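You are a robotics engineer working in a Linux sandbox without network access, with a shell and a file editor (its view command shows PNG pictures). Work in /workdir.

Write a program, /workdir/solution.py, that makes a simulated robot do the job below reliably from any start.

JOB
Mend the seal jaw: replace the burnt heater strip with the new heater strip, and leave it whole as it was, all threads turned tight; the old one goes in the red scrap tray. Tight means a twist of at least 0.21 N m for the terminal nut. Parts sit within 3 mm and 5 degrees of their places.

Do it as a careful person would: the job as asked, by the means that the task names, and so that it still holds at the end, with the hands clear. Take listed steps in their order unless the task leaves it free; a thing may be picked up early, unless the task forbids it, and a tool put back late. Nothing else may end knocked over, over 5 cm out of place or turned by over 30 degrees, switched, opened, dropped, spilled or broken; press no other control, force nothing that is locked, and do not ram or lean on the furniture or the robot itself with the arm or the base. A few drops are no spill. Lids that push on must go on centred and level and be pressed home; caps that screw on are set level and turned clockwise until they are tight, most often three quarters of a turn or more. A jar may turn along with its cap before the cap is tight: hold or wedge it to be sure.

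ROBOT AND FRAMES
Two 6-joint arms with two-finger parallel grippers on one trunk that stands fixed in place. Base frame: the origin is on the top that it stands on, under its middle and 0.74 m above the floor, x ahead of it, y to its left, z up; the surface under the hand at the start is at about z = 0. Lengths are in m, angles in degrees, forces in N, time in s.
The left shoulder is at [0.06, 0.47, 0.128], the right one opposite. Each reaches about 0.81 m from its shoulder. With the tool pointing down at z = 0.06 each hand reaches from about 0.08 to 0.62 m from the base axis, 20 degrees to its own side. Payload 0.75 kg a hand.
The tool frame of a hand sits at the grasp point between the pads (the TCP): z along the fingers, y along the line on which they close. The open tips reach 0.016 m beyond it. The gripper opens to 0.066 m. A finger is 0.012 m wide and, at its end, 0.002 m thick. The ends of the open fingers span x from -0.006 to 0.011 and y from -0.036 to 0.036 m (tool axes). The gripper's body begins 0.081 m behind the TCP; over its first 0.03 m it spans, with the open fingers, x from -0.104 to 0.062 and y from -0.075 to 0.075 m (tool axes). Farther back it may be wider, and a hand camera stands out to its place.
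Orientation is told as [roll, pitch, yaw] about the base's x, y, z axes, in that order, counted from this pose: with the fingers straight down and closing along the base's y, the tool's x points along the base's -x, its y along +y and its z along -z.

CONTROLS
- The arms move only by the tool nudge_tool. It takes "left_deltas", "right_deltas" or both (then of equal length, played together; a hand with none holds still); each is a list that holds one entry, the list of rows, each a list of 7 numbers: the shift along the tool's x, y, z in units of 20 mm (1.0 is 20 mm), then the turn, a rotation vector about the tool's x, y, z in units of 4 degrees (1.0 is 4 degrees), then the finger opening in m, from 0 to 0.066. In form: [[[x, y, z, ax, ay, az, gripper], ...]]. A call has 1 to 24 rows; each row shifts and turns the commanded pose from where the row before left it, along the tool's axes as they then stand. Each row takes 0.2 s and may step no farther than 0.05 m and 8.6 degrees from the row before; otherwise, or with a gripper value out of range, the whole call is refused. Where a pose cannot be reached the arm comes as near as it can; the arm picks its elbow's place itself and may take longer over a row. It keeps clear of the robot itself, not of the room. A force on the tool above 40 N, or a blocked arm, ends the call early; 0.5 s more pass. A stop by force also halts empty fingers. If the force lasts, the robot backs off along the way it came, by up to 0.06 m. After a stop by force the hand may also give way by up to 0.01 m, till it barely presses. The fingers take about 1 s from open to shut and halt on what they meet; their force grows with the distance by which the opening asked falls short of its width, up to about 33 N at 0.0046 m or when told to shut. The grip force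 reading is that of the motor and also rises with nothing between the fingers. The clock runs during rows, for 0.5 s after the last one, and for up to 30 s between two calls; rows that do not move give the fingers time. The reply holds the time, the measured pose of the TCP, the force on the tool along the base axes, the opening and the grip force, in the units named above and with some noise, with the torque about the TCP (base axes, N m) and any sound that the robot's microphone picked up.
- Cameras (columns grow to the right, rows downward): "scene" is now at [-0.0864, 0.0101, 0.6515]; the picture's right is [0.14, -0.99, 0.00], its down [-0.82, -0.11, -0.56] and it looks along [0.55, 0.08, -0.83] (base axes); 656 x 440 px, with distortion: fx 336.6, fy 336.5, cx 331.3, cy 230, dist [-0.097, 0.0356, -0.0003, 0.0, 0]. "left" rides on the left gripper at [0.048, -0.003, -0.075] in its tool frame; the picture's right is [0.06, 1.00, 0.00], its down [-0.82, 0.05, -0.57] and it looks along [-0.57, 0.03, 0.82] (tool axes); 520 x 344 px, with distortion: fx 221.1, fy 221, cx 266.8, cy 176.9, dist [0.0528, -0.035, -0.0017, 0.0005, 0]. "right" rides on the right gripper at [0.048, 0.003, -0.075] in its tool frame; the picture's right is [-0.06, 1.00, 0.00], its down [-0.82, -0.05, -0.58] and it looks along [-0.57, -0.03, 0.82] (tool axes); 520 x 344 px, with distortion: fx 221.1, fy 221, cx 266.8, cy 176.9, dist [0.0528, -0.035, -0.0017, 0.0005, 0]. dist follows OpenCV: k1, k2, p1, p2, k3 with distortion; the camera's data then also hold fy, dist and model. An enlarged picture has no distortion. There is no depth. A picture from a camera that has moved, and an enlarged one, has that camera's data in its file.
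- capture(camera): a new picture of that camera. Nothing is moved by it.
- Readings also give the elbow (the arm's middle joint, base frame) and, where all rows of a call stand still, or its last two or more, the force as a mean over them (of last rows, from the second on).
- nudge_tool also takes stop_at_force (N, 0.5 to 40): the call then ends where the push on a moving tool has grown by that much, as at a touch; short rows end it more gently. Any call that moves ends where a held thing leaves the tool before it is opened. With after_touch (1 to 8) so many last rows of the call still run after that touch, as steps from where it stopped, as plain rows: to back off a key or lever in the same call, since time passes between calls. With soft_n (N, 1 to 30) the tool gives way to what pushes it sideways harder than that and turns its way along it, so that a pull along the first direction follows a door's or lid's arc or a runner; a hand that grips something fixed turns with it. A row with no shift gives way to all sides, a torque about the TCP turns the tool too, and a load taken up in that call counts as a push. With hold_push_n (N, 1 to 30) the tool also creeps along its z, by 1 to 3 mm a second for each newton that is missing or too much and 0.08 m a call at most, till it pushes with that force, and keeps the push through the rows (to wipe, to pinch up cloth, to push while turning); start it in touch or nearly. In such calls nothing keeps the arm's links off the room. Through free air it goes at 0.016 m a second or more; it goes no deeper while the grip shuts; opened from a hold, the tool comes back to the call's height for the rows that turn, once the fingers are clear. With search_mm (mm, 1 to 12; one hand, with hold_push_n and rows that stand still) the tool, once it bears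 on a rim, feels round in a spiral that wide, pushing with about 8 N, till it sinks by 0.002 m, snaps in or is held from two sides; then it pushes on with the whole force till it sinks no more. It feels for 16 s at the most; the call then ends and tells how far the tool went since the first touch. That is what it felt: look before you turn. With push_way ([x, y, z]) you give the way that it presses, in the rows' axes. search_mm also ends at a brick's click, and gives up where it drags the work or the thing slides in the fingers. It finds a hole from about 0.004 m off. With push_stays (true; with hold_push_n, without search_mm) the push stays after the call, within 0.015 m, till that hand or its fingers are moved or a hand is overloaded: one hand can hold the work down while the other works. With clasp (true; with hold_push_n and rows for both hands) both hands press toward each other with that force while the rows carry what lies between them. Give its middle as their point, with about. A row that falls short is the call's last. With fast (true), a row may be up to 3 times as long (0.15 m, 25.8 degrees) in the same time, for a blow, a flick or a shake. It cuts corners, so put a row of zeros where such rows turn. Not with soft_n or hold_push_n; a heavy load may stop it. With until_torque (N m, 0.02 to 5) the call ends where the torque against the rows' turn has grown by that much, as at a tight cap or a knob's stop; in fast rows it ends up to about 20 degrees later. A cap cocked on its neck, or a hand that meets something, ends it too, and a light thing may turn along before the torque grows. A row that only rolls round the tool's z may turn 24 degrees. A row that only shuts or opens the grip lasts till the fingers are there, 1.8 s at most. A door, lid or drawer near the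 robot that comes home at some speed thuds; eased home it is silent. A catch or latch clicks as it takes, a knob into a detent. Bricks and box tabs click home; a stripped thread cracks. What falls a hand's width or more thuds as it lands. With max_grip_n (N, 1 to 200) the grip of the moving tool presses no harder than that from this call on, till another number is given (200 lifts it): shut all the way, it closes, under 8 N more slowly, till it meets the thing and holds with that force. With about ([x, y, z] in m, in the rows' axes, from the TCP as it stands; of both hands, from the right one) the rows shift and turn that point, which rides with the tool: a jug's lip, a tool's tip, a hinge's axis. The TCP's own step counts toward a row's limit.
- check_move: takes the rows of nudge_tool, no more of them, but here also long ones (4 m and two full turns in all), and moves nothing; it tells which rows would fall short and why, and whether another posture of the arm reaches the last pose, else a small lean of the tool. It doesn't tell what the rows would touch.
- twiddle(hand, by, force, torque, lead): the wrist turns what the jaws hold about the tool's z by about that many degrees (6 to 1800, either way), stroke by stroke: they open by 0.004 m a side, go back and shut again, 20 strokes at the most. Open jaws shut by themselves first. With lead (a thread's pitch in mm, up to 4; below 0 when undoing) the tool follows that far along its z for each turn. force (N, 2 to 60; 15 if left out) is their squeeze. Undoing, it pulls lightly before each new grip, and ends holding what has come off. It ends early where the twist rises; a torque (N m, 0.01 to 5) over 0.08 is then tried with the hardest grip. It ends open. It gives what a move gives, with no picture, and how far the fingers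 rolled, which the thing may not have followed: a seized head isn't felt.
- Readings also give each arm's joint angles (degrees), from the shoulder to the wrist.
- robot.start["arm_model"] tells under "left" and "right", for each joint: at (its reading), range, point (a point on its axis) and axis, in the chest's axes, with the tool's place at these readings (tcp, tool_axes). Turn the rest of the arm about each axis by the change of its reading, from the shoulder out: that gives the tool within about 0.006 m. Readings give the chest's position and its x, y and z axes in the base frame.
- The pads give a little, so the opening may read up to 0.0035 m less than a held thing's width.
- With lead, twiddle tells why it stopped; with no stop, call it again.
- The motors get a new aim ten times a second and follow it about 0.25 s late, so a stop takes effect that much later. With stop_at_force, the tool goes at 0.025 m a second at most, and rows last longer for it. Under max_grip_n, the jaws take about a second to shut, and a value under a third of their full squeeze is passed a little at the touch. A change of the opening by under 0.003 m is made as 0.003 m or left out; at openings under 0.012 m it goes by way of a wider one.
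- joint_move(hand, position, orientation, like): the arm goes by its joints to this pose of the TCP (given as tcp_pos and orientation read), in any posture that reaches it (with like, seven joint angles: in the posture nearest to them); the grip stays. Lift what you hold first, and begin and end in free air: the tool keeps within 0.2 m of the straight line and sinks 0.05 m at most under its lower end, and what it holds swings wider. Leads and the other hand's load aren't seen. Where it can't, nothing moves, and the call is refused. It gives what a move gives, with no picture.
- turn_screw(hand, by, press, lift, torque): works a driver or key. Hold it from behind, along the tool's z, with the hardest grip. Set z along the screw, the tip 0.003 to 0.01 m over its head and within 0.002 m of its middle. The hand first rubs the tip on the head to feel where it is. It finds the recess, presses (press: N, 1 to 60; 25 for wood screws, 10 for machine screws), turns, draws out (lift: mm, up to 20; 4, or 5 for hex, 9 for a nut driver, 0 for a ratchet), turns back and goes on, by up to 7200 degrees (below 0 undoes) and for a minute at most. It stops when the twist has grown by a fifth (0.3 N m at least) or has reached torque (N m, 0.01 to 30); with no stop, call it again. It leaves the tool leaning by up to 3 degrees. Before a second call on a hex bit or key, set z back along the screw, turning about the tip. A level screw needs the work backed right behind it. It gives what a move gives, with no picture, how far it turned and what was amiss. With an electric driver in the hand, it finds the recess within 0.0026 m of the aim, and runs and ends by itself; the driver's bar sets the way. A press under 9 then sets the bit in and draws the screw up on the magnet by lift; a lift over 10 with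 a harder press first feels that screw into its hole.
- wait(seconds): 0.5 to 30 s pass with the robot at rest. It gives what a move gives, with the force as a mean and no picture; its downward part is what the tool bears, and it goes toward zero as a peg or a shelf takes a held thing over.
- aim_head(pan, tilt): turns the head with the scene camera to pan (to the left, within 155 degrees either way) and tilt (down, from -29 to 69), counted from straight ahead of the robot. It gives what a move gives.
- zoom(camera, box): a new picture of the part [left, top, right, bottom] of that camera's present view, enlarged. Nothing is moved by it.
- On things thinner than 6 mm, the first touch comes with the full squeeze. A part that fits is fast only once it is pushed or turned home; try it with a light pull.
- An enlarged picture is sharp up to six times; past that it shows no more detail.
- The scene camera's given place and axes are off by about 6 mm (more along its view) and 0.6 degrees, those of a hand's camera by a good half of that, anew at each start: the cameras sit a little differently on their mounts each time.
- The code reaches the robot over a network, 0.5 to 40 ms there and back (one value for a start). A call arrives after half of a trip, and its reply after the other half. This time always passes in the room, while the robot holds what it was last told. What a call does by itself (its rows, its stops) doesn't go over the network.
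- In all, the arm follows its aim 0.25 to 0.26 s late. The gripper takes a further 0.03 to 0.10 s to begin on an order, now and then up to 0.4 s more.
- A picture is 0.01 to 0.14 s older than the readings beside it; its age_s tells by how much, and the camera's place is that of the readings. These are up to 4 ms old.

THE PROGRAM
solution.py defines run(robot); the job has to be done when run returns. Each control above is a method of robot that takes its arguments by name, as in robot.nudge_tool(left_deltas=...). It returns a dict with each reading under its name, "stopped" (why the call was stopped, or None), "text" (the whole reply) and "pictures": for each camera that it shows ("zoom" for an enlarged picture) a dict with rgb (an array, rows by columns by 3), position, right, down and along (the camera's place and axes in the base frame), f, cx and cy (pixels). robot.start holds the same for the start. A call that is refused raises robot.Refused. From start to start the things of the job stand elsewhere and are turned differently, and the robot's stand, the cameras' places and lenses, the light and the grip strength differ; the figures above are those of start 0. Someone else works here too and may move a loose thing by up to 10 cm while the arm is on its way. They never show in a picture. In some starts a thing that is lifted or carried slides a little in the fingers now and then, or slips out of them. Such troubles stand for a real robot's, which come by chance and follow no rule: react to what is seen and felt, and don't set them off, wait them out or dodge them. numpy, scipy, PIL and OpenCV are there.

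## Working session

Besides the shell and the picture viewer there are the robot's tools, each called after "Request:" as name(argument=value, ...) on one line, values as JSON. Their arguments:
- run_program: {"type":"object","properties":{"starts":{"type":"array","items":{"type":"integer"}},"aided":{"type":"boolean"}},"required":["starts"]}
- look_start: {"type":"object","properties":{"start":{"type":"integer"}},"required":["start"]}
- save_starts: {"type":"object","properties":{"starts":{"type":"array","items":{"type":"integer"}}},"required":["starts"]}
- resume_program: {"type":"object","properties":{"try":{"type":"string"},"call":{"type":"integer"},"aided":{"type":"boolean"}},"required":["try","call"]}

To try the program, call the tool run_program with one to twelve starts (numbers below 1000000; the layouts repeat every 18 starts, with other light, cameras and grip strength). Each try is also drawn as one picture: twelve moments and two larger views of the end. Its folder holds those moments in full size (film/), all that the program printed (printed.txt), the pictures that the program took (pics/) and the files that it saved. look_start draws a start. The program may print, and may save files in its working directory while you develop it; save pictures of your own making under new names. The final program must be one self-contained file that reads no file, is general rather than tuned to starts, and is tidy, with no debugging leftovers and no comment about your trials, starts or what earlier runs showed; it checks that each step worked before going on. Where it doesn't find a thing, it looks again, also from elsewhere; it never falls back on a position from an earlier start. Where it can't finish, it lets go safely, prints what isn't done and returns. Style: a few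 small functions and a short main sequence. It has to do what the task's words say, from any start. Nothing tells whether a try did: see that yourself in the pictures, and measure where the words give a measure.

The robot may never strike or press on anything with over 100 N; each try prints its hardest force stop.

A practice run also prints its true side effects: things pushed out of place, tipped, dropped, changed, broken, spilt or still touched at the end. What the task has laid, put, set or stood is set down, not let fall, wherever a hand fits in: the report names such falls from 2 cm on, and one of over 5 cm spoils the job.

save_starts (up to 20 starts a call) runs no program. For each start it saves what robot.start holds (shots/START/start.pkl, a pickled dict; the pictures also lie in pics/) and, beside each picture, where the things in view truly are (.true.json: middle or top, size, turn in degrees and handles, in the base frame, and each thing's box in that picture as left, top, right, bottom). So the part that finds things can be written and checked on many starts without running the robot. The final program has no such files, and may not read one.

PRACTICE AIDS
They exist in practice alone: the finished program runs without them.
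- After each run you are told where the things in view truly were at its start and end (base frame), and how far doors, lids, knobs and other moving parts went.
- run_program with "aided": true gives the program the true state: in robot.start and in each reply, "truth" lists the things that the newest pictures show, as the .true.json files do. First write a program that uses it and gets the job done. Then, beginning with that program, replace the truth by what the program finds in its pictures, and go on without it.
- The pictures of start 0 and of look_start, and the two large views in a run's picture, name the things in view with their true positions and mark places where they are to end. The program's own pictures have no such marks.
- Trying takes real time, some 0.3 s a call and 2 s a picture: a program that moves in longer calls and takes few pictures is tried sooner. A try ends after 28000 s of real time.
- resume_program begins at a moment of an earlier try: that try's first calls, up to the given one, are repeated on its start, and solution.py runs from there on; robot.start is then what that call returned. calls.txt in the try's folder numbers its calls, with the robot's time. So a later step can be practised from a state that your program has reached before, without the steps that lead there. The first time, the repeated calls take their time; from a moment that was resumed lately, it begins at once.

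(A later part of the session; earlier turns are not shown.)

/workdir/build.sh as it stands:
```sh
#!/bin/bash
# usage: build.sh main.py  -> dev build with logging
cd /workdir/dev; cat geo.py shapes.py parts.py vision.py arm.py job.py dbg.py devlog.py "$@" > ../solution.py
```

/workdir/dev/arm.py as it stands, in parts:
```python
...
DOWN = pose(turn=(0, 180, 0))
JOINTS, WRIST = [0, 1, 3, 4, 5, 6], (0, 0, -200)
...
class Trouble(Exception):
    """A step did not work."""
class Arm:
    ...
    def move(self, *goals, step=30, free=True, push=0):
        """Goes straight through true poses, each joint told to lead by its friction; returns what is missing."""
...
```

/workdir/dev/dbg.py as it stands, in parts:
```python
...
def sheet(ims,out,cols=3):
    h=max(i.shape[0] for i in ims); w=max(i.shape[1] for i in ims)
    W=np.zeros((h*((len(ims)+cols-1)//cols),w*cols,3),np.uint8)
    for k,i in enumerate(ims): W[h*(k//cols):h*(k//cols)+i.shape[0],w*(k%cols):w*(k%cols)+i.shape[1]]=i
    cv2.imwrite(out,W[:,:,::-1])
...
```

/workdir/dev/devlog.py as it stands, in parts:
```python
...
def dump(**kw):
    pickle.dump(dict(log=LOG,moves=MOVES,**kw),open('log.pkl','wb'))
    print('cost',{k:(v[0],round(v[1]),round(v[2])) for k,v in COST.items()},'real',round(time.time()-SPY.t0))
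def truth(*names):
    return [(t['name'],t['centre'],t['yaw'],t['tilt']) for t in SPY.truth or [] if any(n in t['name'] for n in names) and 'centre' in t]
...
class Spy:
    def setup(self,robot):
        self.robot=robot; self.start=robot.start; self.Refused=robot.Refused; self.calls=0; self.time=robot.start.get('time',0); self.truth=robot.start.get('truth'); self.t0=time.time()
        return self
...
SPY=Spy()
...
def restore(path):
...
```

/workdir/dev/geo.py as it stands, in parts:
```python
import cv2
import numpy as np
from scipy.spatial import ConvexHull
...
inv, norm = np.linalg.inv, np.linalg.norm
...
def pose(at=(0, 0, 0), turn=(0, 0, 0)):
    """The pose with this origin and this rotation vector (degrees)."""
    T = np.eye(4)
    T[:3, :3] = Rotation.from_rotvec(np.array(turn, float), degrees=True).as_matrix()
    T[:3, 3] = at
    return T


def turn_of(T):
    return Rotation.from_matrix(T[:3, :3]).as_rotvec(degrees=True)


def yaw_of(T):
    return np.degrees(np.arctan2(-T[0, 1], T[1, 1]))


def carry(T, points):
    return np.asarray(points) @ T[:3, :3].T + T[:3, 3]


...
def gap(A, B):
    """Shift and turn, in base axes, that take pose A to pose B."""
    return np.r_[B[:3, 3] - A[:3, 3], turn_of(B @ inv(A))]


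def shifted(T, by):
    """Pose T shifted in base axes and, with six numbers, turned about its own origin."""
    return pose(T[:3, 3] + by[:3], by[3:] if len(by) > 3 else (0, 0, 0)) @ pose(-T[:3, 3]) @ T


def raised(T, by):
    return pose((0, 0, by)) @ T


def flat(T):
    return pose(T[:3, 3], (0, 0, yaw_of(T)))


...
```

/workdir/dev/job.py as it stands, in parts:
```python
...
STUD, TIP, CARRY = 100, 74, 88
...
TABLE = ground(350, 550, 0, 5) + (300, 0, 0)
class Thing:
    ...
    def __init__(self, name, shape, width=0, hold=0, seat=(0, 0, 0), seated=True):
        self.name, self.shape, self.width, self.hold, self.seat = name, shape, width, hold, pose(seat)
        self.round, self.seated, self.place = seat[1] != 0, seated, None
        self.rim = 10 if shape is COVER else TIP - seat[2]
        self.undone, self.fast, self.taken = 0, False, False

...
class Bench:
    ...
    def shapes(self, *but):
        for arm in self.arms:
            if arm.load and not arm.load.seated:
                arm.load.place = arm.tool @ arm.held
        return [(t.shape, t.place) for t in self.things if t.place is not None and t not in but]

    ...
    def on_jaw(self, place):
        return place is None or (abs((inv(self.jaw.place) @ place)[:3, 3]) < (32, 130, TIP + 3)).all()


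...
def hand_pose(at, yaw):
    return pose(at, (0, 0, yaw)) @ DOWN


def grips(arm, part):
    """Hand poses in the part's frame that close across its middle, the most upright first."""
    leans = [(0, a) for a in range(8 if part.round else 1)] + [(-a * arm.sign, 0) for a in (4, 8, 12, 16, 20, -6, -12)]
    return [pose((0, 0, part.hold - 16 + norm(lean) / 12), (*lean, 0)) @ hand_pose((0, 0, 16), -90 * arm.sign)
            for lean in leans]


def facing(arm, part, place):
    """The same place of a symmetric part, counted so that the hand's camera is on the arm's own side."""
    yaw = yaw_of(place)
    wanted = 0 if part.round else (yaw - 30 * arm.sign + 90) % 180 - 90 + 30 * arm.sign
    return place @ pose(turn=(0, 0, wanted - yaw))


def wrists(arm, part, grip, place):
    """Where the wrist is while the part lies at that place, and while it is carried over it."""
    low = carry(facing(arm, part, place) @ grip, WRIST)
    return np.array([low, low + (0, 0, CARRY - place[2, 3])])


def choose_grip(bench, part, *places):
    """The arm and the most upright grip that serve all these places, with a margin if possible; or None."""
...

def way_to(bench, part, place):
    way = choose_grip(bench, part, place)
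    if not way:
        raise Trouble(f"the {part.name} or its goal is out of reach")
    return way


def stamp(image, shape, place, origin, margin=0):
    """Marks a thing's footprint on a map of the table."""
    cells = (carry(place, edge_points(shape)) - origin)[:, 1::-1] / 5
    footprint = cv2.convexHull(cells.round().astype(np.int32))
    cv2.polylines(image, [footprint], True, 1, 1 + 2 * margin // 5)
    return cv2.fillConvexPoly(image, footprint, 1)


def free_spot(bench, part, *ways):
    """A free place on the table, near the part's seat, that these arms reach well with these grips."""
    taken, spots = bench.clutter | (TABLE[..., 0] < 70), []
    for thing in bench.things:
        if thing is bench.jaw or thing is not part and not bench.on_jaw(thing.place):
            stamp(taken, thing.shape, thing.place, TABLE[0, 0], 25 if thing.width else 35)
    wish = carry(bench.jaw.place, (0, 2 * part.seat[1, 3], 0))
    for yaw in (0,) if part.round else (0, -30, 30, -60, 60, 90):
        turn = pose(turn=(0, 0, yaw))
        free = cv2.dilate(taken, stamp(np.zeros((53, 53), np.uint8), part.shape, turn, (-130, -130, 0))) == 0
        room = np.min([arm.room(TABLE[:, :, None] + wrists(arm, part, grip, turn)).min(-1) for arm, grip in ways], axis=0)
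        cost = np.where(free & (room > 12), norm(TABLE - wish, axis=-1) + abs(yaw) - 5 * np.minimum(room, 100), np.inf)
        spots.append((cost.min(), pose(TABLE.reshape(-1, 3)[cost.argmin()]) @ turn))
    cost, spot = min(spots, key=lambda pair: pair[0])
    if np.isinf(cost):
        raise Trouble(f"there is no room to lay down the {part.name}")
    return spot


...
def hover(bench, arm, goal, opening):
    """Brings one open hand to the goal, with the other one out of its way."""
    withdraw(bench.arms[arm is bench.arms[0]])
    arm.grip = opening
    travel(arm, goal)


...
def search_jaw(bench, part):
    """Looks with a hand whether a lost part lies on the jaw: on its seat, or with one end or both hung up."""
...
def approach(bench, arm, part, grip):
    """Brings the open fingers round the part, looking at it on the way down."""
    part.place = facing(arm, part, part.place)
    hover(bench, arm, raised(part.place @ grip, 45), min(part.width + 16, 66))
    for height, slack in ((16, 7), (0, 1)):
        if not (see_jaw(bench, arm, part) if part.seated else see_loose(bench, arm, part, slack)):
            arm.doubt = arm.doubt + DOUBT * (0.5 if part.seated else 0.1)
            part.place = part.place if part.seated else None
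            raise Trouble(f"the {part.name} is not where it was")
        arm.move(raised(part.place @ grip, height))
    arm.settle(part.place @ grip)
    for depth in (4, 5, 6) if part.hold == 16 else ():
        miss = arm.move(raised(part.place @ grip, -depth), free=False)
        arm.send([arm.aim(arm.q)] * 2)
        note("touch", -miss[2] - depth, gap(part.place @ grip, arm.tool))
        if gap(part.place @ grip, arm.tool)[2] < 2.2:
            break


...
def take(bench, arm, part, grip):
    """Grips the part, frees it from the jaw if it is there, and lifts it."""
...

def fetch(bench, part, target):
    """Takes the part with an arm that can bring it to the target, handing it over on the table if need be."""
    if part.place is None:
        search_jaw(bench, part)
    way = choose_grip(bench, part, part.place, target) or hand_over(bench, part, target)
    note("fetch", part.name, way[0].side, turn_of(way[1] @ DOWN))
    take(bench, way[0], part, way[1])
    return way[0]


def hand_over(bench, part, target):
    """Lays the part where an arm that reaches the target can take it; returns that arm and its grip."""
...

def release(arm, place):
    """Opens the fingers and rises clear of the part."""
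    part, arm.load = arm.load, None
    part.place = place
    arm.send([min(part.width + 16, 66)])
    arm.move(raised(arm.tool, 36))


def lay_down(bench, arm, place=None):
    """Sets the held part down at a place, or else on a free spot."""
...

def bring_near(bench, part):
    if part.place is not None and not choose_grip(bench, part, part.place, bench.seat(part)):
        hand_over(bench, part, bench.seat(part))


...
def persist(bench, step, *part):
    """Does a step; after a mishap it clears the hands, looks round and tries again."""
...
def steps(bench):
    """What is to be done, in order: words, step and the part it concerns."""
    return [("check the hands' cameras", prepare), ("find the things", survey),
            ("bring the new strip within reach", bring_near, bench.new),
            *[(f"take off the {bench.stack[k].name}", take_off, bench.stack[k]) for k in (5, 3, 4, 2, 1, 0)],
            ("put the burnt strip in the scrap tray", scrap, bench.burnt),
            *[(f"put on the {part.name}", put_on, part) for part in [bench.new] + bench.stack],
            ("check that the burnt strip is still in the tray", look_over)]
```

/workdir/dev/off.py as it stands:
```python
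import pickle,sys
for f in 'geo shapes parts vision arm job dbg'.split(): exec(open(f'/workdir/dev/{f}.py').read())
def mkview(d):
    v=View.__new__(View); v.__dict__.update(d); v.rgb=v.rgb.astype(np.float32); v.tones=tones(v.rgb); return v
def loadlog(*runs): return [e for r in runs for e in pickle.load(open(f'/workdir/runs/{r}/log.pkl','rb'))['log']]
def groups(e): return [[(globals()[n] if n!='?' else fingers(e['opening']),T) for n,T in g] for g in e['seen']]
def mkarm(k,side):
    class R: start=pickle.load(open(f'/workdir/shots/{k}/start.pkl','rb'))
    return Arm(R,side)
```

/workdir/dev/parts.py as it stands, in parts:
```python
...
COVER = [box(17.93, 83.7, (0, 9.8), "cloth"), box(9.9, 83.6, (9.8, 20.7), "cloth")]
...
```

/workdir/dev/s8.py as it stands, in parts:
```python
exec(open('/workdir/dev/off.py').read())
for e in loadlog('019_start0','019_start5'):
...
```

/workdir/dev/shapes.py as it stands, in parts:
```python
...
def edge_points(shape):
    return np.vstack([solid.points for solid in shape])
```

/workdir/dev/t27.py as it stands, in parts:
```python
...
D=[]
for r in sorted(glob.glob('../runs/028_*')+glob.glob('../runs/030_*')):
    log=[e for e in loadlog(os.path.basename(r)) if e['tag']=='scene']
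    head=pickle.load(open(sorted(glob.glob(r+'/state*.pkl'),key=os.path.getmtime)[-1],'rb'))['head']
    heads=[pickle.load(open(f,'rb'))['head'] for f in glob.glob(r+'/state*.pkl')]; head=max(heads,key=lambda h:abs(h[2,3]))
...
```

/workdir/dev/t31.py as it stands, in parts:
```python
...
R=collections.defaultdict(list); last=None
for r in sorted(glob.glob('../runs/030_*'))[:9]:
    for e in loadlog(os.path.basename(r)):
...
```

View /workdir/pics/m.png

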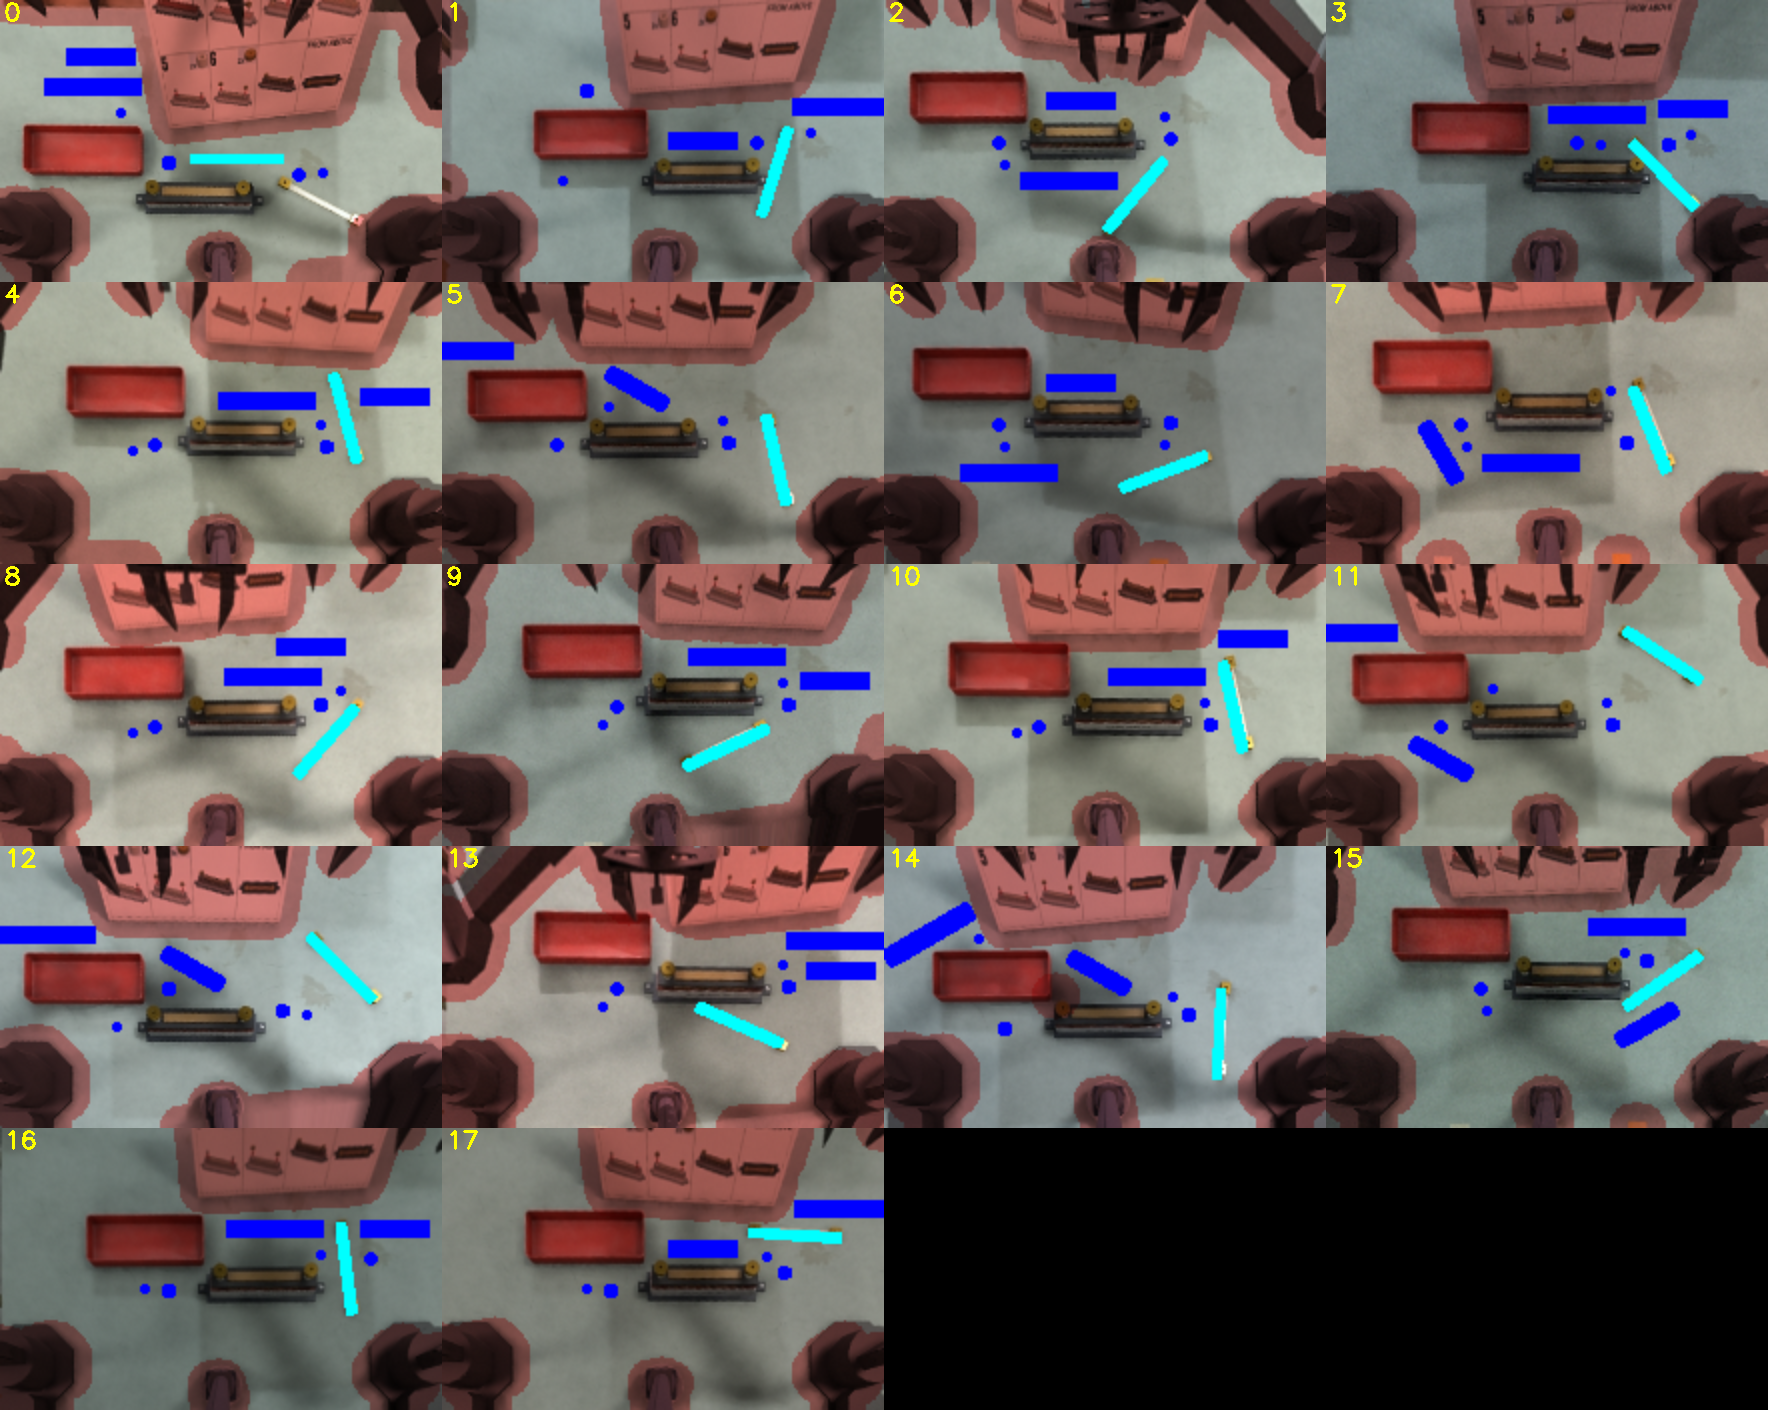

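View /workdir/start0/pics/000_scene.png

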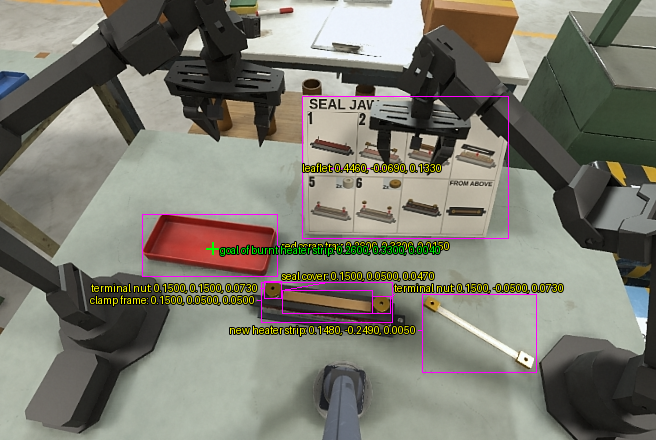

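```bash
cd /workdir/dev; python3 - <<'E'
s=open('job.py').read()
a=s.index("def way_to("); b=s.index("def stamp(")
s=s[:b]+'''def clearance(bench, arm, part, grip):
    """How far other things stay from the open fingers round a loose part."""
    points = np.vstack([carry(T, edge_points(shape)) for shape, T in bench.shapes(part)])
    x, y, z = carry(inv(facing(arm, part, part.place) @ grip), points).T
    up = 16 - z
    return np.max([abs(x - 4) - 5 - 0.3 * up, abs(y) - part.opening / 2 - 1.5 - 0.43 * up, -up], axis=0).min()


def odd_grip(bench, part):
    """An arm and a grip, off the middle or slanted if need be, for a part that lies far off or close to others."""
    if part.round:
        turns = [(abs(a) / 15 + abs(b) / 4, pose(turn=(0, 0, a)) @ pose((0, 0, abs(b) / 10), (0, b, 0)))
                 for a in range(-60, 61, 15) for b in range(-16, 17, 8)]
    else:
        turns = [(abs(y) / 6, pose((0, y, 0))) for y in range(-60, 61, 15)]
    ways = []
    for arm in bench.arms:
        for cost, grip in [(k + cost, turn @ grip) for k, grip in enumerate(grips(arm, part)) for cost, turn in turns]:
            room = arm.room(wrists(arm, part, grip, part.place)).min()
            if room > 0:
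                ways.append((cost - min(room, 8) / 3 - 4 * min(clearance(bench, arm, part, grip), 4), arm, grip))
    return min(ways, key=lambda way: way[0])[1:] if ways else None


'''+s[b:]
s=s.replace("        self.rim = 10 if shape is COVER else TIP - seat[2]\n","        self.rim, self.opening = 10 if shape is COVER else TIP - seat[2], min(width + 16, 66)\n")
s=s.replace("min(part.width + 16, 66)","part.opening")
open('job.py','w').write(s)
E
cat > s9.py <<'E'
exec(open('/workdir/dev/off.py').read())
import glob,collections,re,os
def note(*a): pass
src=open('job.py').read()
for a in sys.argv[1:]:
    old,new=a.split('=>'); assert old in src,old; src=src.replace(old,new)
exec(src)
rng=np.random.default_rng(0); ims=[]; C=collections.defaultdict(collections.Counter); seen=set()
for r in sorted(glob.glob('../runs/030_*')+glob.glob('../runs/028_*')):
    k=int(r.split('start')[1])%18
    if k in seen: continue
    seen.add(k)
    sts=sorted(glob.glob(r+'/state*.pkl'),key=lambda p:int(re.findall(r'state(\d+)',p)[0])); st=pickle.load(open(sts[1],'rb'))
    class R: start=pickle.load(open(f'/workdir/shots/{k}/start.pkl','rb'))
    b=Bench(R); b.clutter=st['clutter'].copy(); T={t.name:t for t in b.things}
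    for n,d in st['things'].items(): T[n].__dict__.update(d)
    def trial(p,label,n=24):
        home=p.place; taken=cv2.erode(st['clutter'],np.ones((19,19)))
        taken[stamp(np.zeros_like(taken),p.shape,home,TABLE[0,0])>0]=0
        for t in b.things:
            if t is not p and (t is b.jaw or not b.on_jaw(t.place)): stamp(taken,t.shape,t.place,TABLE[0,0])
        done=0
        for _ in range(400):
            a,d=rng.uniform(0,7),rng.uniform(55,100); p.place=shifted(home,np.r_[d*np.cos(a),d*np.sin(a),0])
            if (stamp(np.zeros_like(taken),p.shape,p.place,TABLE[0,0])&taken).any(): continue
            w=choose_grip(b,p,p.place,b.seat(p))
            if w and clearance(b,w[0],p,w[1])>2: res='plain'
            else:
                w=odd_grip(b,p); res='far' if not w else 'odd' if clearance(b,w[0],p,w[1])>1 else 'tight' if clearance(b,w[0],p,w[1])>-3 else 'crowded'
            C[label][res]+=1; done+=1
            if res in('far','crowded'): print(k,label,res,p.place[:2,3].round(),round(yaw_of(p.place)),w and clearance(b,w[0],p,w[1]).round(1))
            if done==n: break
        p.place=home
    seat=b.seat(b.new); w=choose_grip(b,b.new,b.new.place,seat)
    if not w:
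        trial(b.new,'new first'); b.new.place=free_spot(b,b.new,choose_grip(b,b.new,b.new.place),choose_grip(b,b.new,seat))
    for i in (5,3,4,2,1,0):
        p=b.stack[i]; w=choose_grip(b,p,p.place); p.seated=False; p.place=free_spot(b,p,w)
    im=np.full((*b.clutter.shape,3),180,np.uint8); im[b.clutter>0]=(200,120,120)
    for t in b.things: im[stamp(np.zeros_like(b.clutter),t.shape,t.place,TABLE[0,0])>0]=(0,255,255) if t is b.new else (0,0,255) if t in b.stack else (60,60,60)
    im=cv2.resize(im[::-1,::-1].copy(),None,fx=2,fy=2); cv2.putText(im,str(k),(4,20),0,0.8,(255,255,0),2); ims.append(im)
    b.burnt.place=raised(b.tray.place,4)
    for p in [b.new]+b.stack:
        trial(p,p.name.split()[-1],12 if p.round else 24); p.place=b.seat(p)
for k,c in C.items(): print(k,dict(c))
sheet(ims,'/workdir/pics/m.png',4)
E
time python3 s9.py > /tmp/s9.txt; tail -7 /tmp/s9.txt; head -70 /tmp/s9.txt | cut -c1-60 | paste - - 
```

```text
11 frame far [ 82. 277.] -30 None
new first {'odd': 18, 'far': 6}
strip {'plain': 392, 'odd': 16}
cover {'plain': 398, 'odd': 7, 'tight': 1, 'far': 2}
frame {'plain': 376, 'odd': 10, 'far': 21, 'tight': 1}
bush {'plain': 349, 'odd': 55, 'tight': 4}
nut {'plain': 390, 'odd': 17, 'tight': 1}
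0 new first far [  55. -273.] -28 None	0 new first far [  60. -211.] -28 None
0 new first far [  56. -249.] -28 None	0 new first far [  86. -229.] -28 None
0 new first far [  49. -243.] -28 None	0 new first far [  78. -274.] -28 None
2 frame far [113.  76.] 0 None	2 frame far [123.  51.] 0 None
2 frame far [119.  58.] 0 None	5 frame far [ 72. 248.] -30 None
5 frame far [ 92. 306.] -30 None	5 frame far [ 87. 276.] -30 None
5 frame far [ 68. 253.] -30 None	5 frame far [ 91. 295.] -30 None
7 frame far [94. 82.] 0 None	7 frame far [102.  89.] 0 None
7 frame far [115.  83.] 0 None	7 frame far [135.  10.] 0 None
7 frame far [113.  58.] 0 None	7 frame far [110. 106.] 0 None
7 frame far [115. 109.] 0 None	7 frame far [123.  48.] 0 None
9 cover far [ 141. -362.] 30 None	9 cover far [ 106. -345.] 30 None
11 frame far [132. 339.] -30 None	11 frame far [ 88. 268.] -30 None
11 frame far [115. 335.] -30 None	11 frame far [110. 307.] -30 None
11 frame far [ 82. 277.] -30 None	new first {'odd': 18, 'far': 6}
strip {'plain': 392, 'odd': 16}	cover {'plain': 398, 'odd': 7, 'tight': 1, 'far': 2}
frame {'plain': 376, 'odd': 10, 'far': 21, 'tight': 1}	bush {'plain': 349, 'odd': 55, 'tight': 4}
nut {'plain': 390, 'odd': 17, 'tight': 1}	
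real	0m46.785s
user	0m46.639s
sys	0m0.252s
```

View /workdir/pics/m.png

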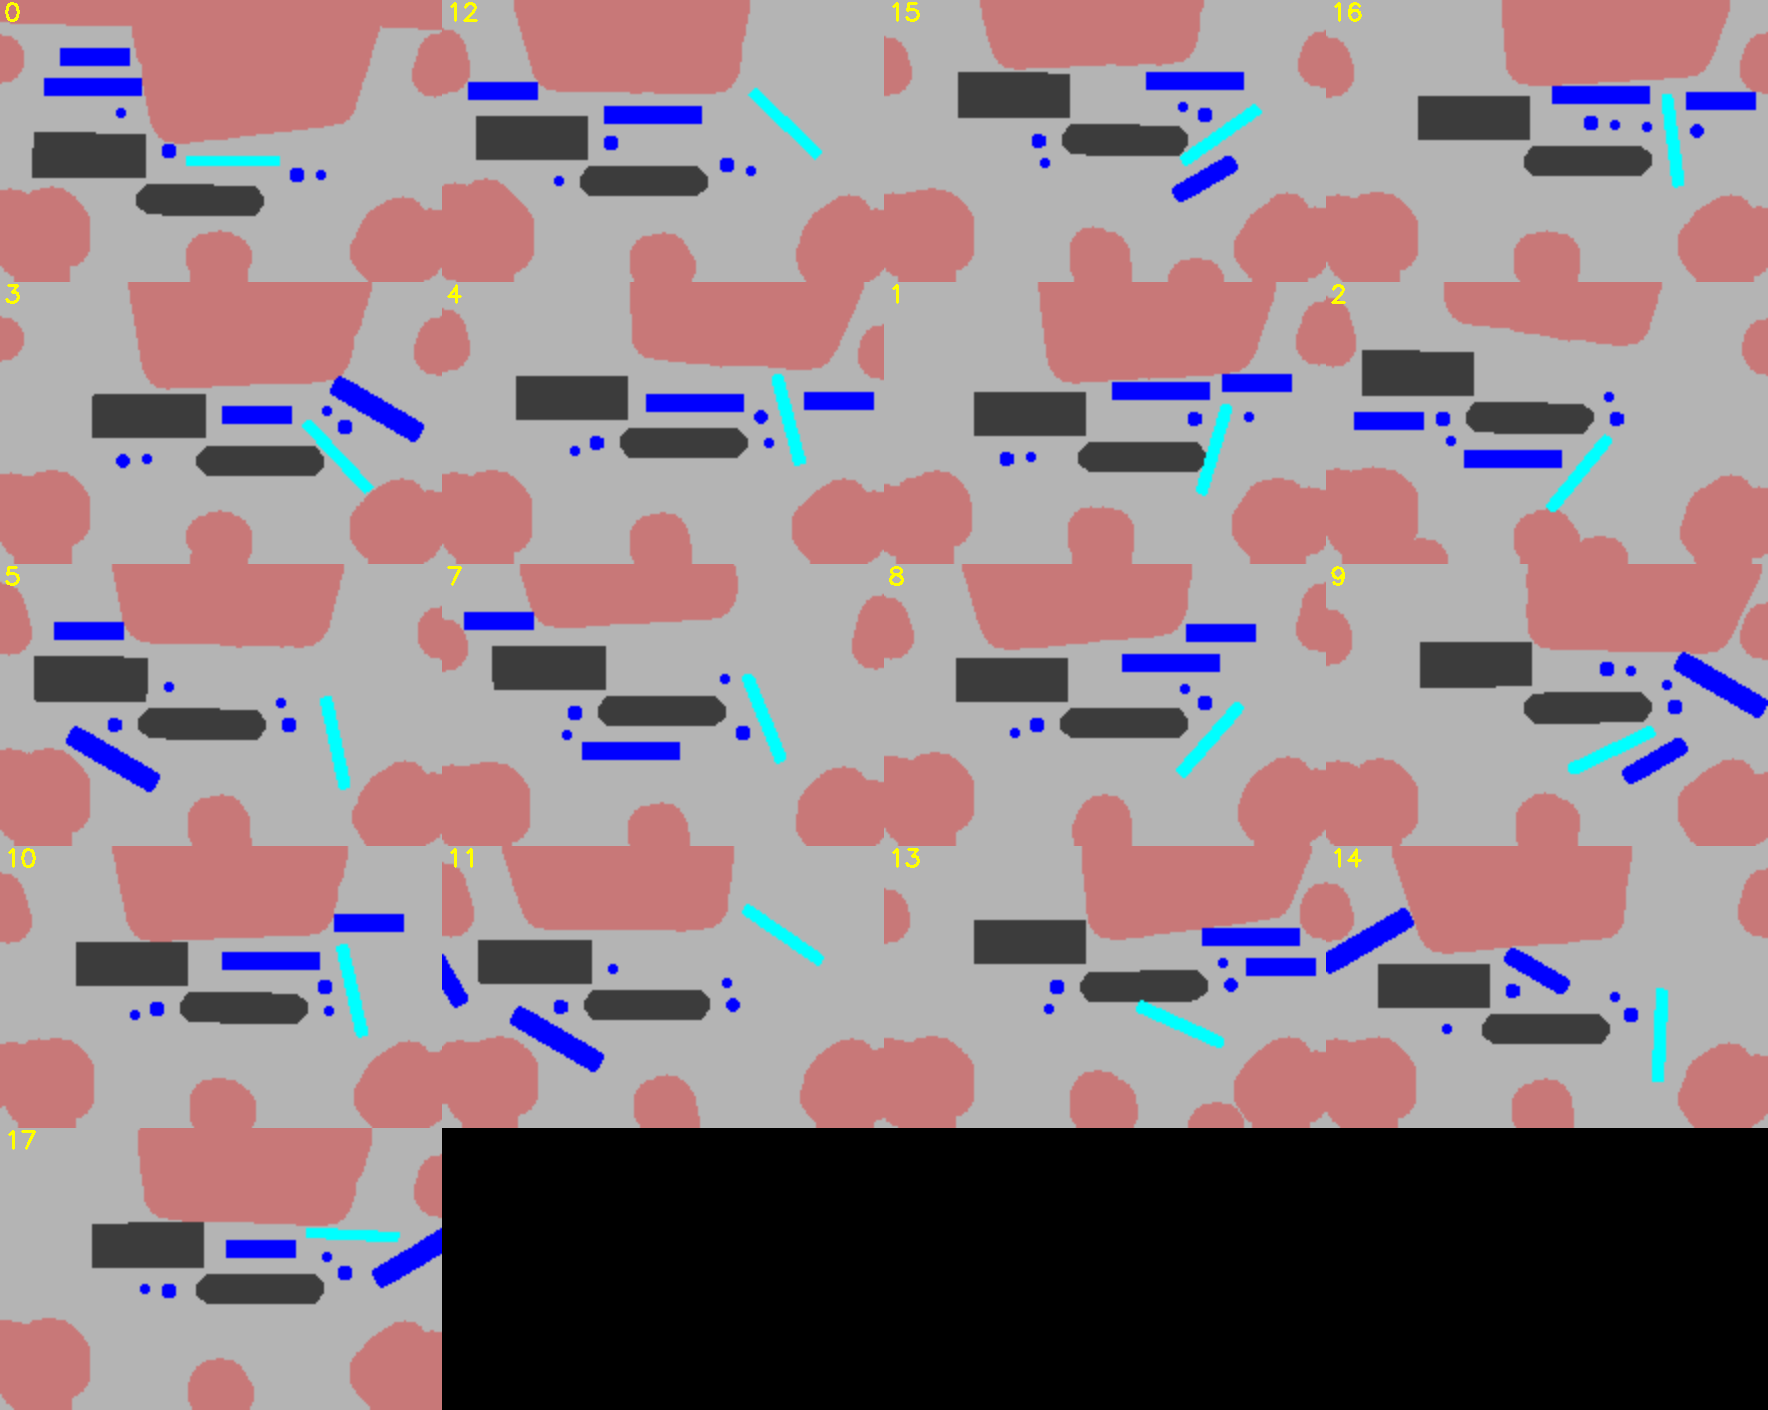

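```bash
cd /workdir/dev; python3 - <<'E'
s=open('job.py').read()
s=s.replace("taken, spots = bench.clutter | (TABLE[..., 0] < 70), []","taken, spots = bench.clutter | (abs(TABLE - (355, 0, 0)) > (285, 540, 1)).any(-1), []")
open('job.py','w').write(s)
E
(python3 s9.py "- 5 * np.minimum(room, 100)=>- 10 * np.minimum(room, 90)" > /tmp/s9a.txt; cp ../pics/m.png ../pics/m2.png ) ; tail -6 /tmp/s9a.txt; head -n -6 /tmp/s9a.txt | cut -c1-60 | paste - - 
```

```text
new first {'odd': 18, 'far': 6}
strip {'plain': 395, 'odd': 12, 'far': 1}
cover {'plain': 385, 'crowded': 1, 'odd': 7, 'far': 14, 'tight': 1}
frame {'plain': 391, 'odd': 5, 'crowded': 4, 'far': 8}
bush {'plain': 342, 'odd': 65, 'tight': 1}
nut {'plain': 383, 'odd': 24, 'tight': 1}
0 new first far [  55. -273.] -28 None	0 new first far [  60. -211.] -28 None
0 new first far [  56. -249.] -28 None	0 new first far [  86. -229.] -28 None
0 new first far [  49. -243.] -28 None	0 new first far [  78. -274.] -28 None
4 frame crowded [310. -85.] 0 -8.8	4 frame crowded [312. -88.] 0 -6.7
4 frame crowded [316. -71.] 0 -3.5	1 frame crowded [279. -89.] 0 -3.5
2 cover crowded [349. 335.] 0 -5.0	2 frame far [ 95. 225.] 0 None
2 frame far [105. 205.] 0 None	2 frame far [ 96. 214.] 0 None
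2 frame far [106. 200.] 0 None	5 cover far [102. 292.] -30 None
5 cover far [143. 360.] -30 None	9 cover far [  70. -287.] 30 None
9 cover far [ 113. -317.] 30 None	9 cover far [  98. -287.] 30 None
9 cover far [ 113. -323.] 30 None	9 cover far [ 112. -318.] 30 None
9 cover far [ 112. -332.] 30 None	9 cover far [  70. -284.] 30 None
9 cover far [  68. -271.] 30 None	9 cover far [  85. -271.] 30 None
9 cover far [  54. -285.] 30 None	9 cover far [  73. -267.] 30 None
9 cover far [  92. -279.] 30 None	11 frame far [127. 346.] -30 None
11 frame far [ 91. 278.] -30 None	11 frame far [ 78. 285.] -30 None
11 frame far [102. 306.] -30 None	13 strip far [ 113. -159.] -24 None
```

```bash
cd /workdir/dev; python3 - <<'E'
s=open('job.py').read()
a=s.index("def clearance("); b=s.index("def stamp(")
s=s[:a]+'''def clearance(bench, part, arm, grip):
    """How far other things stay from the open fingers round a part on the table."""
    points = np.vstack([carry(T, edge_points(shape)) for shape, T in bench.shapes(part)])
    x, y, z = carry(inv(facing(arm, part, part.place) @ grip), points).T
    up = 16 - z
    gaps = np.max([abs(x - 4) - 5 - 0.3 * up, abs(y) - part.opening / 2 - 1.5 - 0.43 * up, -up], axis=0)
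    return np.inf if bench.on_jaw(part.place) else gaps.min()


def odd_grip(bench, part):
    """An arm and a grip, turned or off the middle if need be, for a part that lies far off or close to others."""
    ways = []
    for arm, step in product(bench.arms, range(-4, 5)):
        for k, grip in enumerate(grips(arm, part)):
            grip = (pose(turn=(0, 0, 15 * step)) if part.round else pose((0, 15 * step, 0))) @ grip
            room = min(arm.room(wrists(arm, part, grip, part.place)).min(), 8)
            if room > 0:
                ways.append((k + 2 * abs(step) - room / 3 - 4 * min(clearance(bench, part, arm, grip), 4), arm, grip))
    return min(ways, key=lambda way: way[0])[1:] if ways else None


'''+s[b:]
a=s.index("def fetch("); b=s.index("def release(")
s=s[:a]+'''def rake(bench, part):
    """Draws a part that lies too near the robot away from it with the fingertips."""
    arm, place = bench.arms[int(part.place[1, 3] < 0)], flat(part.place)
    place = place @ pose(turn=(0, 0, -yaw_of(place) if part.round else 180 * (place[0, 0] < 0)))
    back, far = edge_points(part.shape)[:, 0].min() - 18, 35 - arm.room(place[:3, 3] + (0, 0, 216))
    for lean in range(0, 45, 4):
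        tips = pose((back, 0, -place[2, 3]), (0, lean, 0)) @ hand_pose((0, 0, 16), 0)
        if arm.room(wrists(arm, part, inv(facing(arm, part, place)) @ place @ tips, place)).min() > 8:
            hover(bench, arm, raised(place @ tips, 30), 12 if part.round else 66)
            arm.move(place @ tips, step=8, free=False)
            arm.move(place @ pose((far + 18, 0, 0)) @ tips, step=8, free=False)
            arm.move(raised(arm.tool, 40))
            return


def bring_near(bench, part, target):
    """The arm and grip that take the part to the target; where there are none, it is first laid elsewhere."""
    way = choose_grip(bench, part, part.place, target)
    if way and clearance(bench, part, *way) > 2:
        return way
    first, way = odd_grip(bench, part), way_to(bench, part, target)
    if not first:
        rake(bench, part)
        raise Trouble(f"the {part.name} lay out of reach")
    note("hand over", part.name, first[0].side, first[1][:3, 3], turn_of(first[1] @ DOWN), clearance(bench, part, *first))
    place = free_spot(bench, part, first, way)
    take(bench, first[0], part, first[1])
    lay_down(bench, first[0], place)
    return way


def fetch(bench, part, target):
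    """Takes the part with an arm that can bring it to the target; returns that arm."""
    if part.place is None:
        search_jaw(bench, part)
    arm, grip = bring_near(bench, part, target)
    note("fetch", part.name, arm.side, turn_of(grip @ DOWN))
    take(bench, arm, part, grip)
    return arm


'''+s[b:]
s=s.replace('''def bring_near(bench, part):
    if part.place is not None and not choose_grip(bench, part, part.place, bench.seat(part)):
        hand_over(bench, part, bench.seat(part))
''','''def lay_ready(bench, part):
    if part.place is not None:
        bring_near(bench, part, bench.seat(part))
''').replace('("bring the new strip within reach", bring_near,','("bring the new strip within reach", lay_ready,')
open('job.py','w').write(s)
s=open('geo.py').read()
s=s.replace("import cv2\n","from itertools import product\n\nimport cv2\n",1)
open('geo.py','w').write(s)
s=open('s9.py').read()
s=s.replace("clearance(b,w[0],p,w[1])","clearance(b,p,*w)")
open('s9.py','w').write(s)
E
python3 s9.py > /tmp/s9a.txt ; tail -6 /tmp/s9a.txt; head -n -6 /tmp/s9a.txt | cut -c1-60 | paste - - ; grep -E "^(==|TROUBLE|SLIP|!!|spot|found|down)" ../runs/030_start28/notes.txt | cut -c1-200 | tail -22; ls ../runs/030_start28/*.pkl
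```

```text
new first {'odd': 18, 'far': 6}
strip {'plain': 390, 'odd': 18}
cover {'plain': 399, 'odd': 6, 'tight': 1, 'far': 2}
frame {'plain': 367, 'odd': 11, 'far': 29, 'tight': 1}
bush {'plain': 356, 'odd': 44, 'tight': 8}
nut {'plain': 383, 'odd': 22, 'tight': 3}
0 new first far [  55. -273.] -28 None	0 new first far [  60. -211.] -28 None
0 new first far [  56. -249.] -28 None	0 new first far [  86. -229.] -28 None
0 new first far [  49. -243.] -28 None	0 new first far [  78. -274.] -28 None
2 frame far [113.  76.] 0 None	2 frame far [123.  51.] 0 None
2 frame far [119.  58.] 0 None	5 frame far [ 72. 248.] -30 None
5 frame far [ 92. 306.] -30 None	5 frame far [ 87. 276.] -30 None
5 frame far [ 68. 253.] -30 None	5 frame far [ 91. 295.] -30 None
7 frame far [94. 82.] 0 None	7 frame far [102.  89.] 0 None
7 frame far [115.  83.] 0 None	7 frame far [135.  10.] 0 None
7 frame far [113.  58.] 0 None	7 frame far [110. 106.] 0 None
7 frame far [115. 109.] 0 None	7 frame far [123.  48.] 0 None
9 cover far [  94. -283.] 30 None	9 cover far [ 135. -351.] 30 None
11 frame far [132. 339.] -30 None	11 frame far [ 88. 268.] -30 None
11 frame far [115. 335.] -30 None	11 frame far [110. 307.] -30 None
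17 frame far [  57. -271.] 30 None	17 frame far [  72. -241.] 30 None
17 frame far [  70. -296.] 30 None	17 frame far [ 118. -335.] 30 None
17 frame far [  76. -289.] 30 None	17 frame far [ 114. -349.] 30 None
17 frame far [  68. -246.] 30 None	17 frame far [ 107. -338.] 30 None
17 frame far [  81. -282.] 30 None	
down left nut [245. 160.   0.] -0.0 [-0.31  0.25 -2.87  0.12  0.11  0.18] 28.9
== 67 t=130.7 take_off left nut [('terminal nut', [0.247, 0.167, 0.008], -106.0, 0), ('terminal nut', [0.25, -0.15, 0.073], -90.0, 0)]
down left bush [230. 215.   0.] -0.0 [-0.54  0.79 -2.99  0.12  0.07  0.13] 16.0
== 84 t=149.2 take_off left bush [('ceramic bush', [0.233, 0.221, 0.006], -90.0, 0), ('ceramic bush', [0.25, -0.15, 0.06], -90.0, 0)]
down right nut [ 240. -275.    0.] -0.0 [-0.46 -0.35 -2.96 -0.26  0.1   0.2 ] 28.9
== 134 t=258.5 take_off right nut [('terminal nut', [0.247, 0.167, 0.008], -106.0, 0), ('terminal nut', [0.243, -0.268, 0.008], 41.0, 0)]
down right bush [ 295. -255.    0.] -0.0 [-0.38 -0.04 -3.02 -0.19  0.04  0.27] 16.0
== 152 t=277.6 take_off right bush [('ceramic bush', [0.233, 0.221, 0.006], -90.0, 0), ('ceramic bush', [0.298, -0.248, 0.006], -90.0, 0)]
down frame [ 355. -125.    0.] -0.0 [-0.35  0.45 -4.11 -0.18  0.04  0.06] 43.3
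== 193 t=308.9 take_off frame [('clamp frame', [0.358, -0.119, 0.004], -90.0, 0)]
down cover [ 145. -150.    0.] -0.0 [-0.01 -0.8  -2.79  0.02  0.07 -0.04] 19.099999999999998
== 215 t=330.5 take_off cover [('seal cover', [0.147, -0.142, 0.011], -90.0, 0)]
down burnt strip [355.36 228.21   4.  ] -0.041310532537039535 [-0.35 -0.34 -0.28 -0.01  0.05 -0.29] 13.299999999999999
== 296 t=392.1 scrap burnt strip [('new heater strip', [0.294, -0.32, 0.005], 13.0, 0), ('burnt heater strip', [0.356, 0.235, 0.009], -90.0, 0)]
== 335 t=430.4 put_on new strip [('new heater strip', [0.249, -0.051, 0.041], 90.0, 0), ('burnt heater strip', [0.356, 0.235, 0.009], -90.0, 0)]
TROUBLE 339 the cover is not where it was
spot cover (array([  61.51, -174.88,    0.82]), np.float64(1.3016663078902797))
TROUBLE 350 the cover or its goal is out of reach
TROUBLE 360 the cover or its goal is out of reach
TROUBLE 370 the cover or its goal is out of reach
TROUBLE 380 the cover or its goal is out of reach
== 380 t=454.3 clear_hands  []
../runs/030_start28/log.pkl
../runs/030_start28/state10.pkl
../runs/030_start28/state134.pkl
../runs/030_start28/state152.pkl
../runs/030_start28/state17.pkl
../runs/030_start28/state193.pkl
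../runs/030_start28/state215.pkl
../runs/030_start28/state296.pkl
../runs/030_start28/state335.pkl
../runs/030_start28/state380.pkl
../runs/030_start28/state67.pkl
../runs/030_start28/state84.pkl
```

```bash
cd /workdir/dev; python3 - <<'E'
s=open('job.py').read()
a=s.index("def rake("); b=s.index("def bring_near(")
s=s[:a]+'''def rake(bench, part):
    """Draws a part that lies too near the robot away from it with the fingertips."""
    arm = bench.arms[int(part.place[1, 3] < 0)]
    place = pose(part.place[:3, 3] * (1, 1, 0), (0, 0, 0 if part.round else (yaw_of(part.place) + 90) % 180 - 90))
    edge, lack = edge_points(part.shape)[:, 0].min(), 30 - arm.room(place[:3, 3] + (0, 0, 216))
    for lean in range(0, 45, 4):
        behind, ahead = (place @ pose((edge + x, 0, 0), (0, lean, 0)) @ hand_pose((0, 0, 16), 0) for x in (-22, lack))
        if arm.room(carry(behind, WRIST)) > 10:
            hover(bench, arm, raised(behind, 30), 12 if part.round else 66)
            arm.move(behind, step=8, free=False)
            note("rake", lean, lack, gap(behind, arm.tool))
            arm.move(ahead, step=8, free=False)
            note("raked", gap(ahead, arm.tool), truth(part.name.split()[-1]))
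            arm.move(raised(ahead, 40))
            return


'''+s[b:]
open('job.py','w').write(s)
E
cat > e25.py <<'E'
def run(robot):
    robot=SPY.setup(robot); bench=restore('/workdir/runs/030_start28/state335.pkl'); T=bench.T
    try:
        print(persist(bench,put_on,T['cover']))
    finally:
        print(open('notes.txt').read()[-3000:]); dump()
E
cd ..; ./build.sh e25.py
```

```text
(no output)
```

Request:
resume_program(try="030_start28", call=335, aided=true)

```text
start 28: the program ran to its end; ended at 544 s after 100 calls; force stops 1, the hardest at 43 N; side effects: none; picture: runs/031_start28/film.png
truly, at the start (base frame, m): new heater strip middle [0.294, -0.32, 0.005], turned 13.0 degrees; seal cover middle [0.25, -0.05, 0.047], turned -90.0 degrees; clamp frame middle [0.25, -0.05, 0.05], turned -90.0 degrees; ceramic bush middle [0.25, -0.15, 0.06], turned -90.0 degrees; terminal nut middle [0.25, 0.05, 0.073], turned -90.0 degrees; terminal nut middle [0.25, -0.15, 0.073], turned -90.0 degrees; red scrap tray top [0.36, 0.23, 0.004], turned -90.0 degrees; red scrap tray middle [0.36, 0.23, 0.015], turned -90.0 degrees; leaflet middle [0.556, -0.014, 0.133], turned -89.0 degrees
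truly, at the end (base frame, m): new heater strip middle [0.25, -0.049, 0.041], turned 90.0 degrees; seal cover middle [0.25, -0.05, 0.047], turned -90.0 degrees; clamp frame middle [0.358, -0.119, 0.004], turned -90.0 degrees; ceramic bush middle [0.233, 0.221, 0.006], turned -90.0 degrees; ceramic bush middle [0.298, -0.248, 0.006], turned -90.0 degrees; terminal nut middle [0.247, 0.167, 0.008], turned -106.0 degrees; terminal nut middle [0.243, -0.268, 0.008], turned 41.0 degrees; burnt heater strip middle [0.356, 0.235, 0.009], turned -90.0 degrees; red scrap tray top [0.355, 0.23, 0.004], turned -90.0 degrees; leaflet middle [0.556, -0.014, 0.133], turned -89.0 degrees; red scrap tray middle [0.355, 0.23, 0.015], turned -90.0 degrees
] sd [1.23 0.67 1.74 0.4  0.49 0.3 ]
  [393] t=505.4 COVER share 0.79 x [ 2.02 -4.55  0.95 -0.28  0.02 -0.34] sd [1.21 0.96 1.72 0.4  0.45 0.31]
  [394] t=505.4 FRAME share 0.98 x [-0.17 -1.49  0.75 -0.29  0.1   0.01] sd [0.91 0.37 1.31 0.42 0.36 0.3 ]
  [395] t=505.4 BUSH_FROM_AFAR share 1.00 x [ 0.56 -1.96 -0.59  0.01  0.06  0.  ] sd [1.41 0.96 2.3  0.49 0.48 2.34]
  [396] t=505.4 BUSH_FROM_AFAR share 1.00 x [ 0.15  0.17 -1.52 -0.1   0.12 -0.07] sd [1.22 0.84 2.41 0.49 0.48 2.32]
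  [397] t=505.4 NUT share 0.99 x [ 0.74 -0.97 -0.8   0.06  0.07 -0.06] sd [1.18 1.   2.25 0.49 0.49 2.35]
  [398] t=505.4 NUT share 1.00 x [-0.36  0.25 -0.92 -0.03  0.05 -0.19] sd [1.23 0.62 2.28 0.49 0.49 2.32]
fetch cover right [ 0. -0. 90.]
  [402] t=513.5 COVER share 0.93 x [ 1.08  0.39  0.91  1.31  0.04 -0.09] sd [0.14 0.72 0.53 0.64 0.82 0.1 ]
  [406] t=515.4 COVER share 0.89 x [ 0.    0.15  0.57  0.13 -0.05 -0.25] sd [0.12 0.76 0.35 0.43 0.71 0.08]
shut cover 19.099999999999998 [ 0.13  0.   27.87] [-0.   0.1 -0. ]
lift [ 0.   -0.41  0.1   0.1  -0.06  0.18] 19.099999999999998
  [414] t=526.5 COVER share 0.96 x [ 0.01 -0.07 -0.27  0.28  0.01 -0.1 ] sd [0.06 0.63 0.27 0.3  0.19 0.07]
  [414] t=526.5 COVER share 0.94 x [ 0.02 -0.19 -0.28  0.36  0.01 -0.09] sd [0.06 0.83 0.29 0.36 0.19 0.07]
  [418] t=528.9 BASE+STRIP share 0.99 x [ 0.36  0.4   0.09  0.01  0.26 -0.06] sd [0.11 0.82 0.27 0.23 0.17 0.07]
held [ 0.2  -0.01 28.14] [-0.23 -0.22 90.1 ]
above [-0.38 -0.09  0.73  0.01  0.04  0.01]
   feel [ 0.12 -0.13 -2.57 -0.09  0.04  0.03]
  [426] t=537.2 COVER share 0.96 x [ 0.02  0.14 -0.25  0.1   0.02  0.05] sd [0.07 0.74 0.32 0.36 0.19 0.09]
  [426] t=537.2 COVER share 0.95 x [ 0.07  1.04 -0.48 -0.19  0.01 -0.02] sd [0.08 1.14 0.36 0.48 0.19 0.1 ]
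   feel [ 0.02 -0.32 -0.67  0.01 -0.06  0.03]
  [430] t=539.6 COVER share 0.97 x [ 0.01 -0.04 -0.05 -0.11  0.    0.  ] sd [0.07 0.72 0.29 0.34 0.19 0.09]
  [430] t=539.6 COVER share 0.97 x [ 0.01 -0.13 -0.03 -0.08  0.    0.01] sd [0.07 1.1  0.33 0.46 0.19 0.1 ]
  [435] t=544.1 BASE+STRIP share 0.97 x [-0.3   0.06 -0.03 -0.12  0.21 -0.  ] sd [0.07 0.44 0.26 0.18 0.12 0.04]
  [435] t=544.1 COVER share 0.99 x [-0.09 -0.25 -0.02  0.   -0.    0.03] sd [0.06 0.35 0.23 0.1  0.1  0.08]
seated [-0.09 -0.25 -0.02  0.   -0.    0.03]
== 435 t=544.1 put_on cover [('seal cover', [0.25, -0.05, 0.047], -90.0, 0)]

cost {'nudge_tool': (32, 106, 110), 'capture': (15, 15, 0), 'zoom': (49, 58, 0), 'aim_head': (3, 4, 3), 'joint_move': (1, 1, 1)} real 217
```

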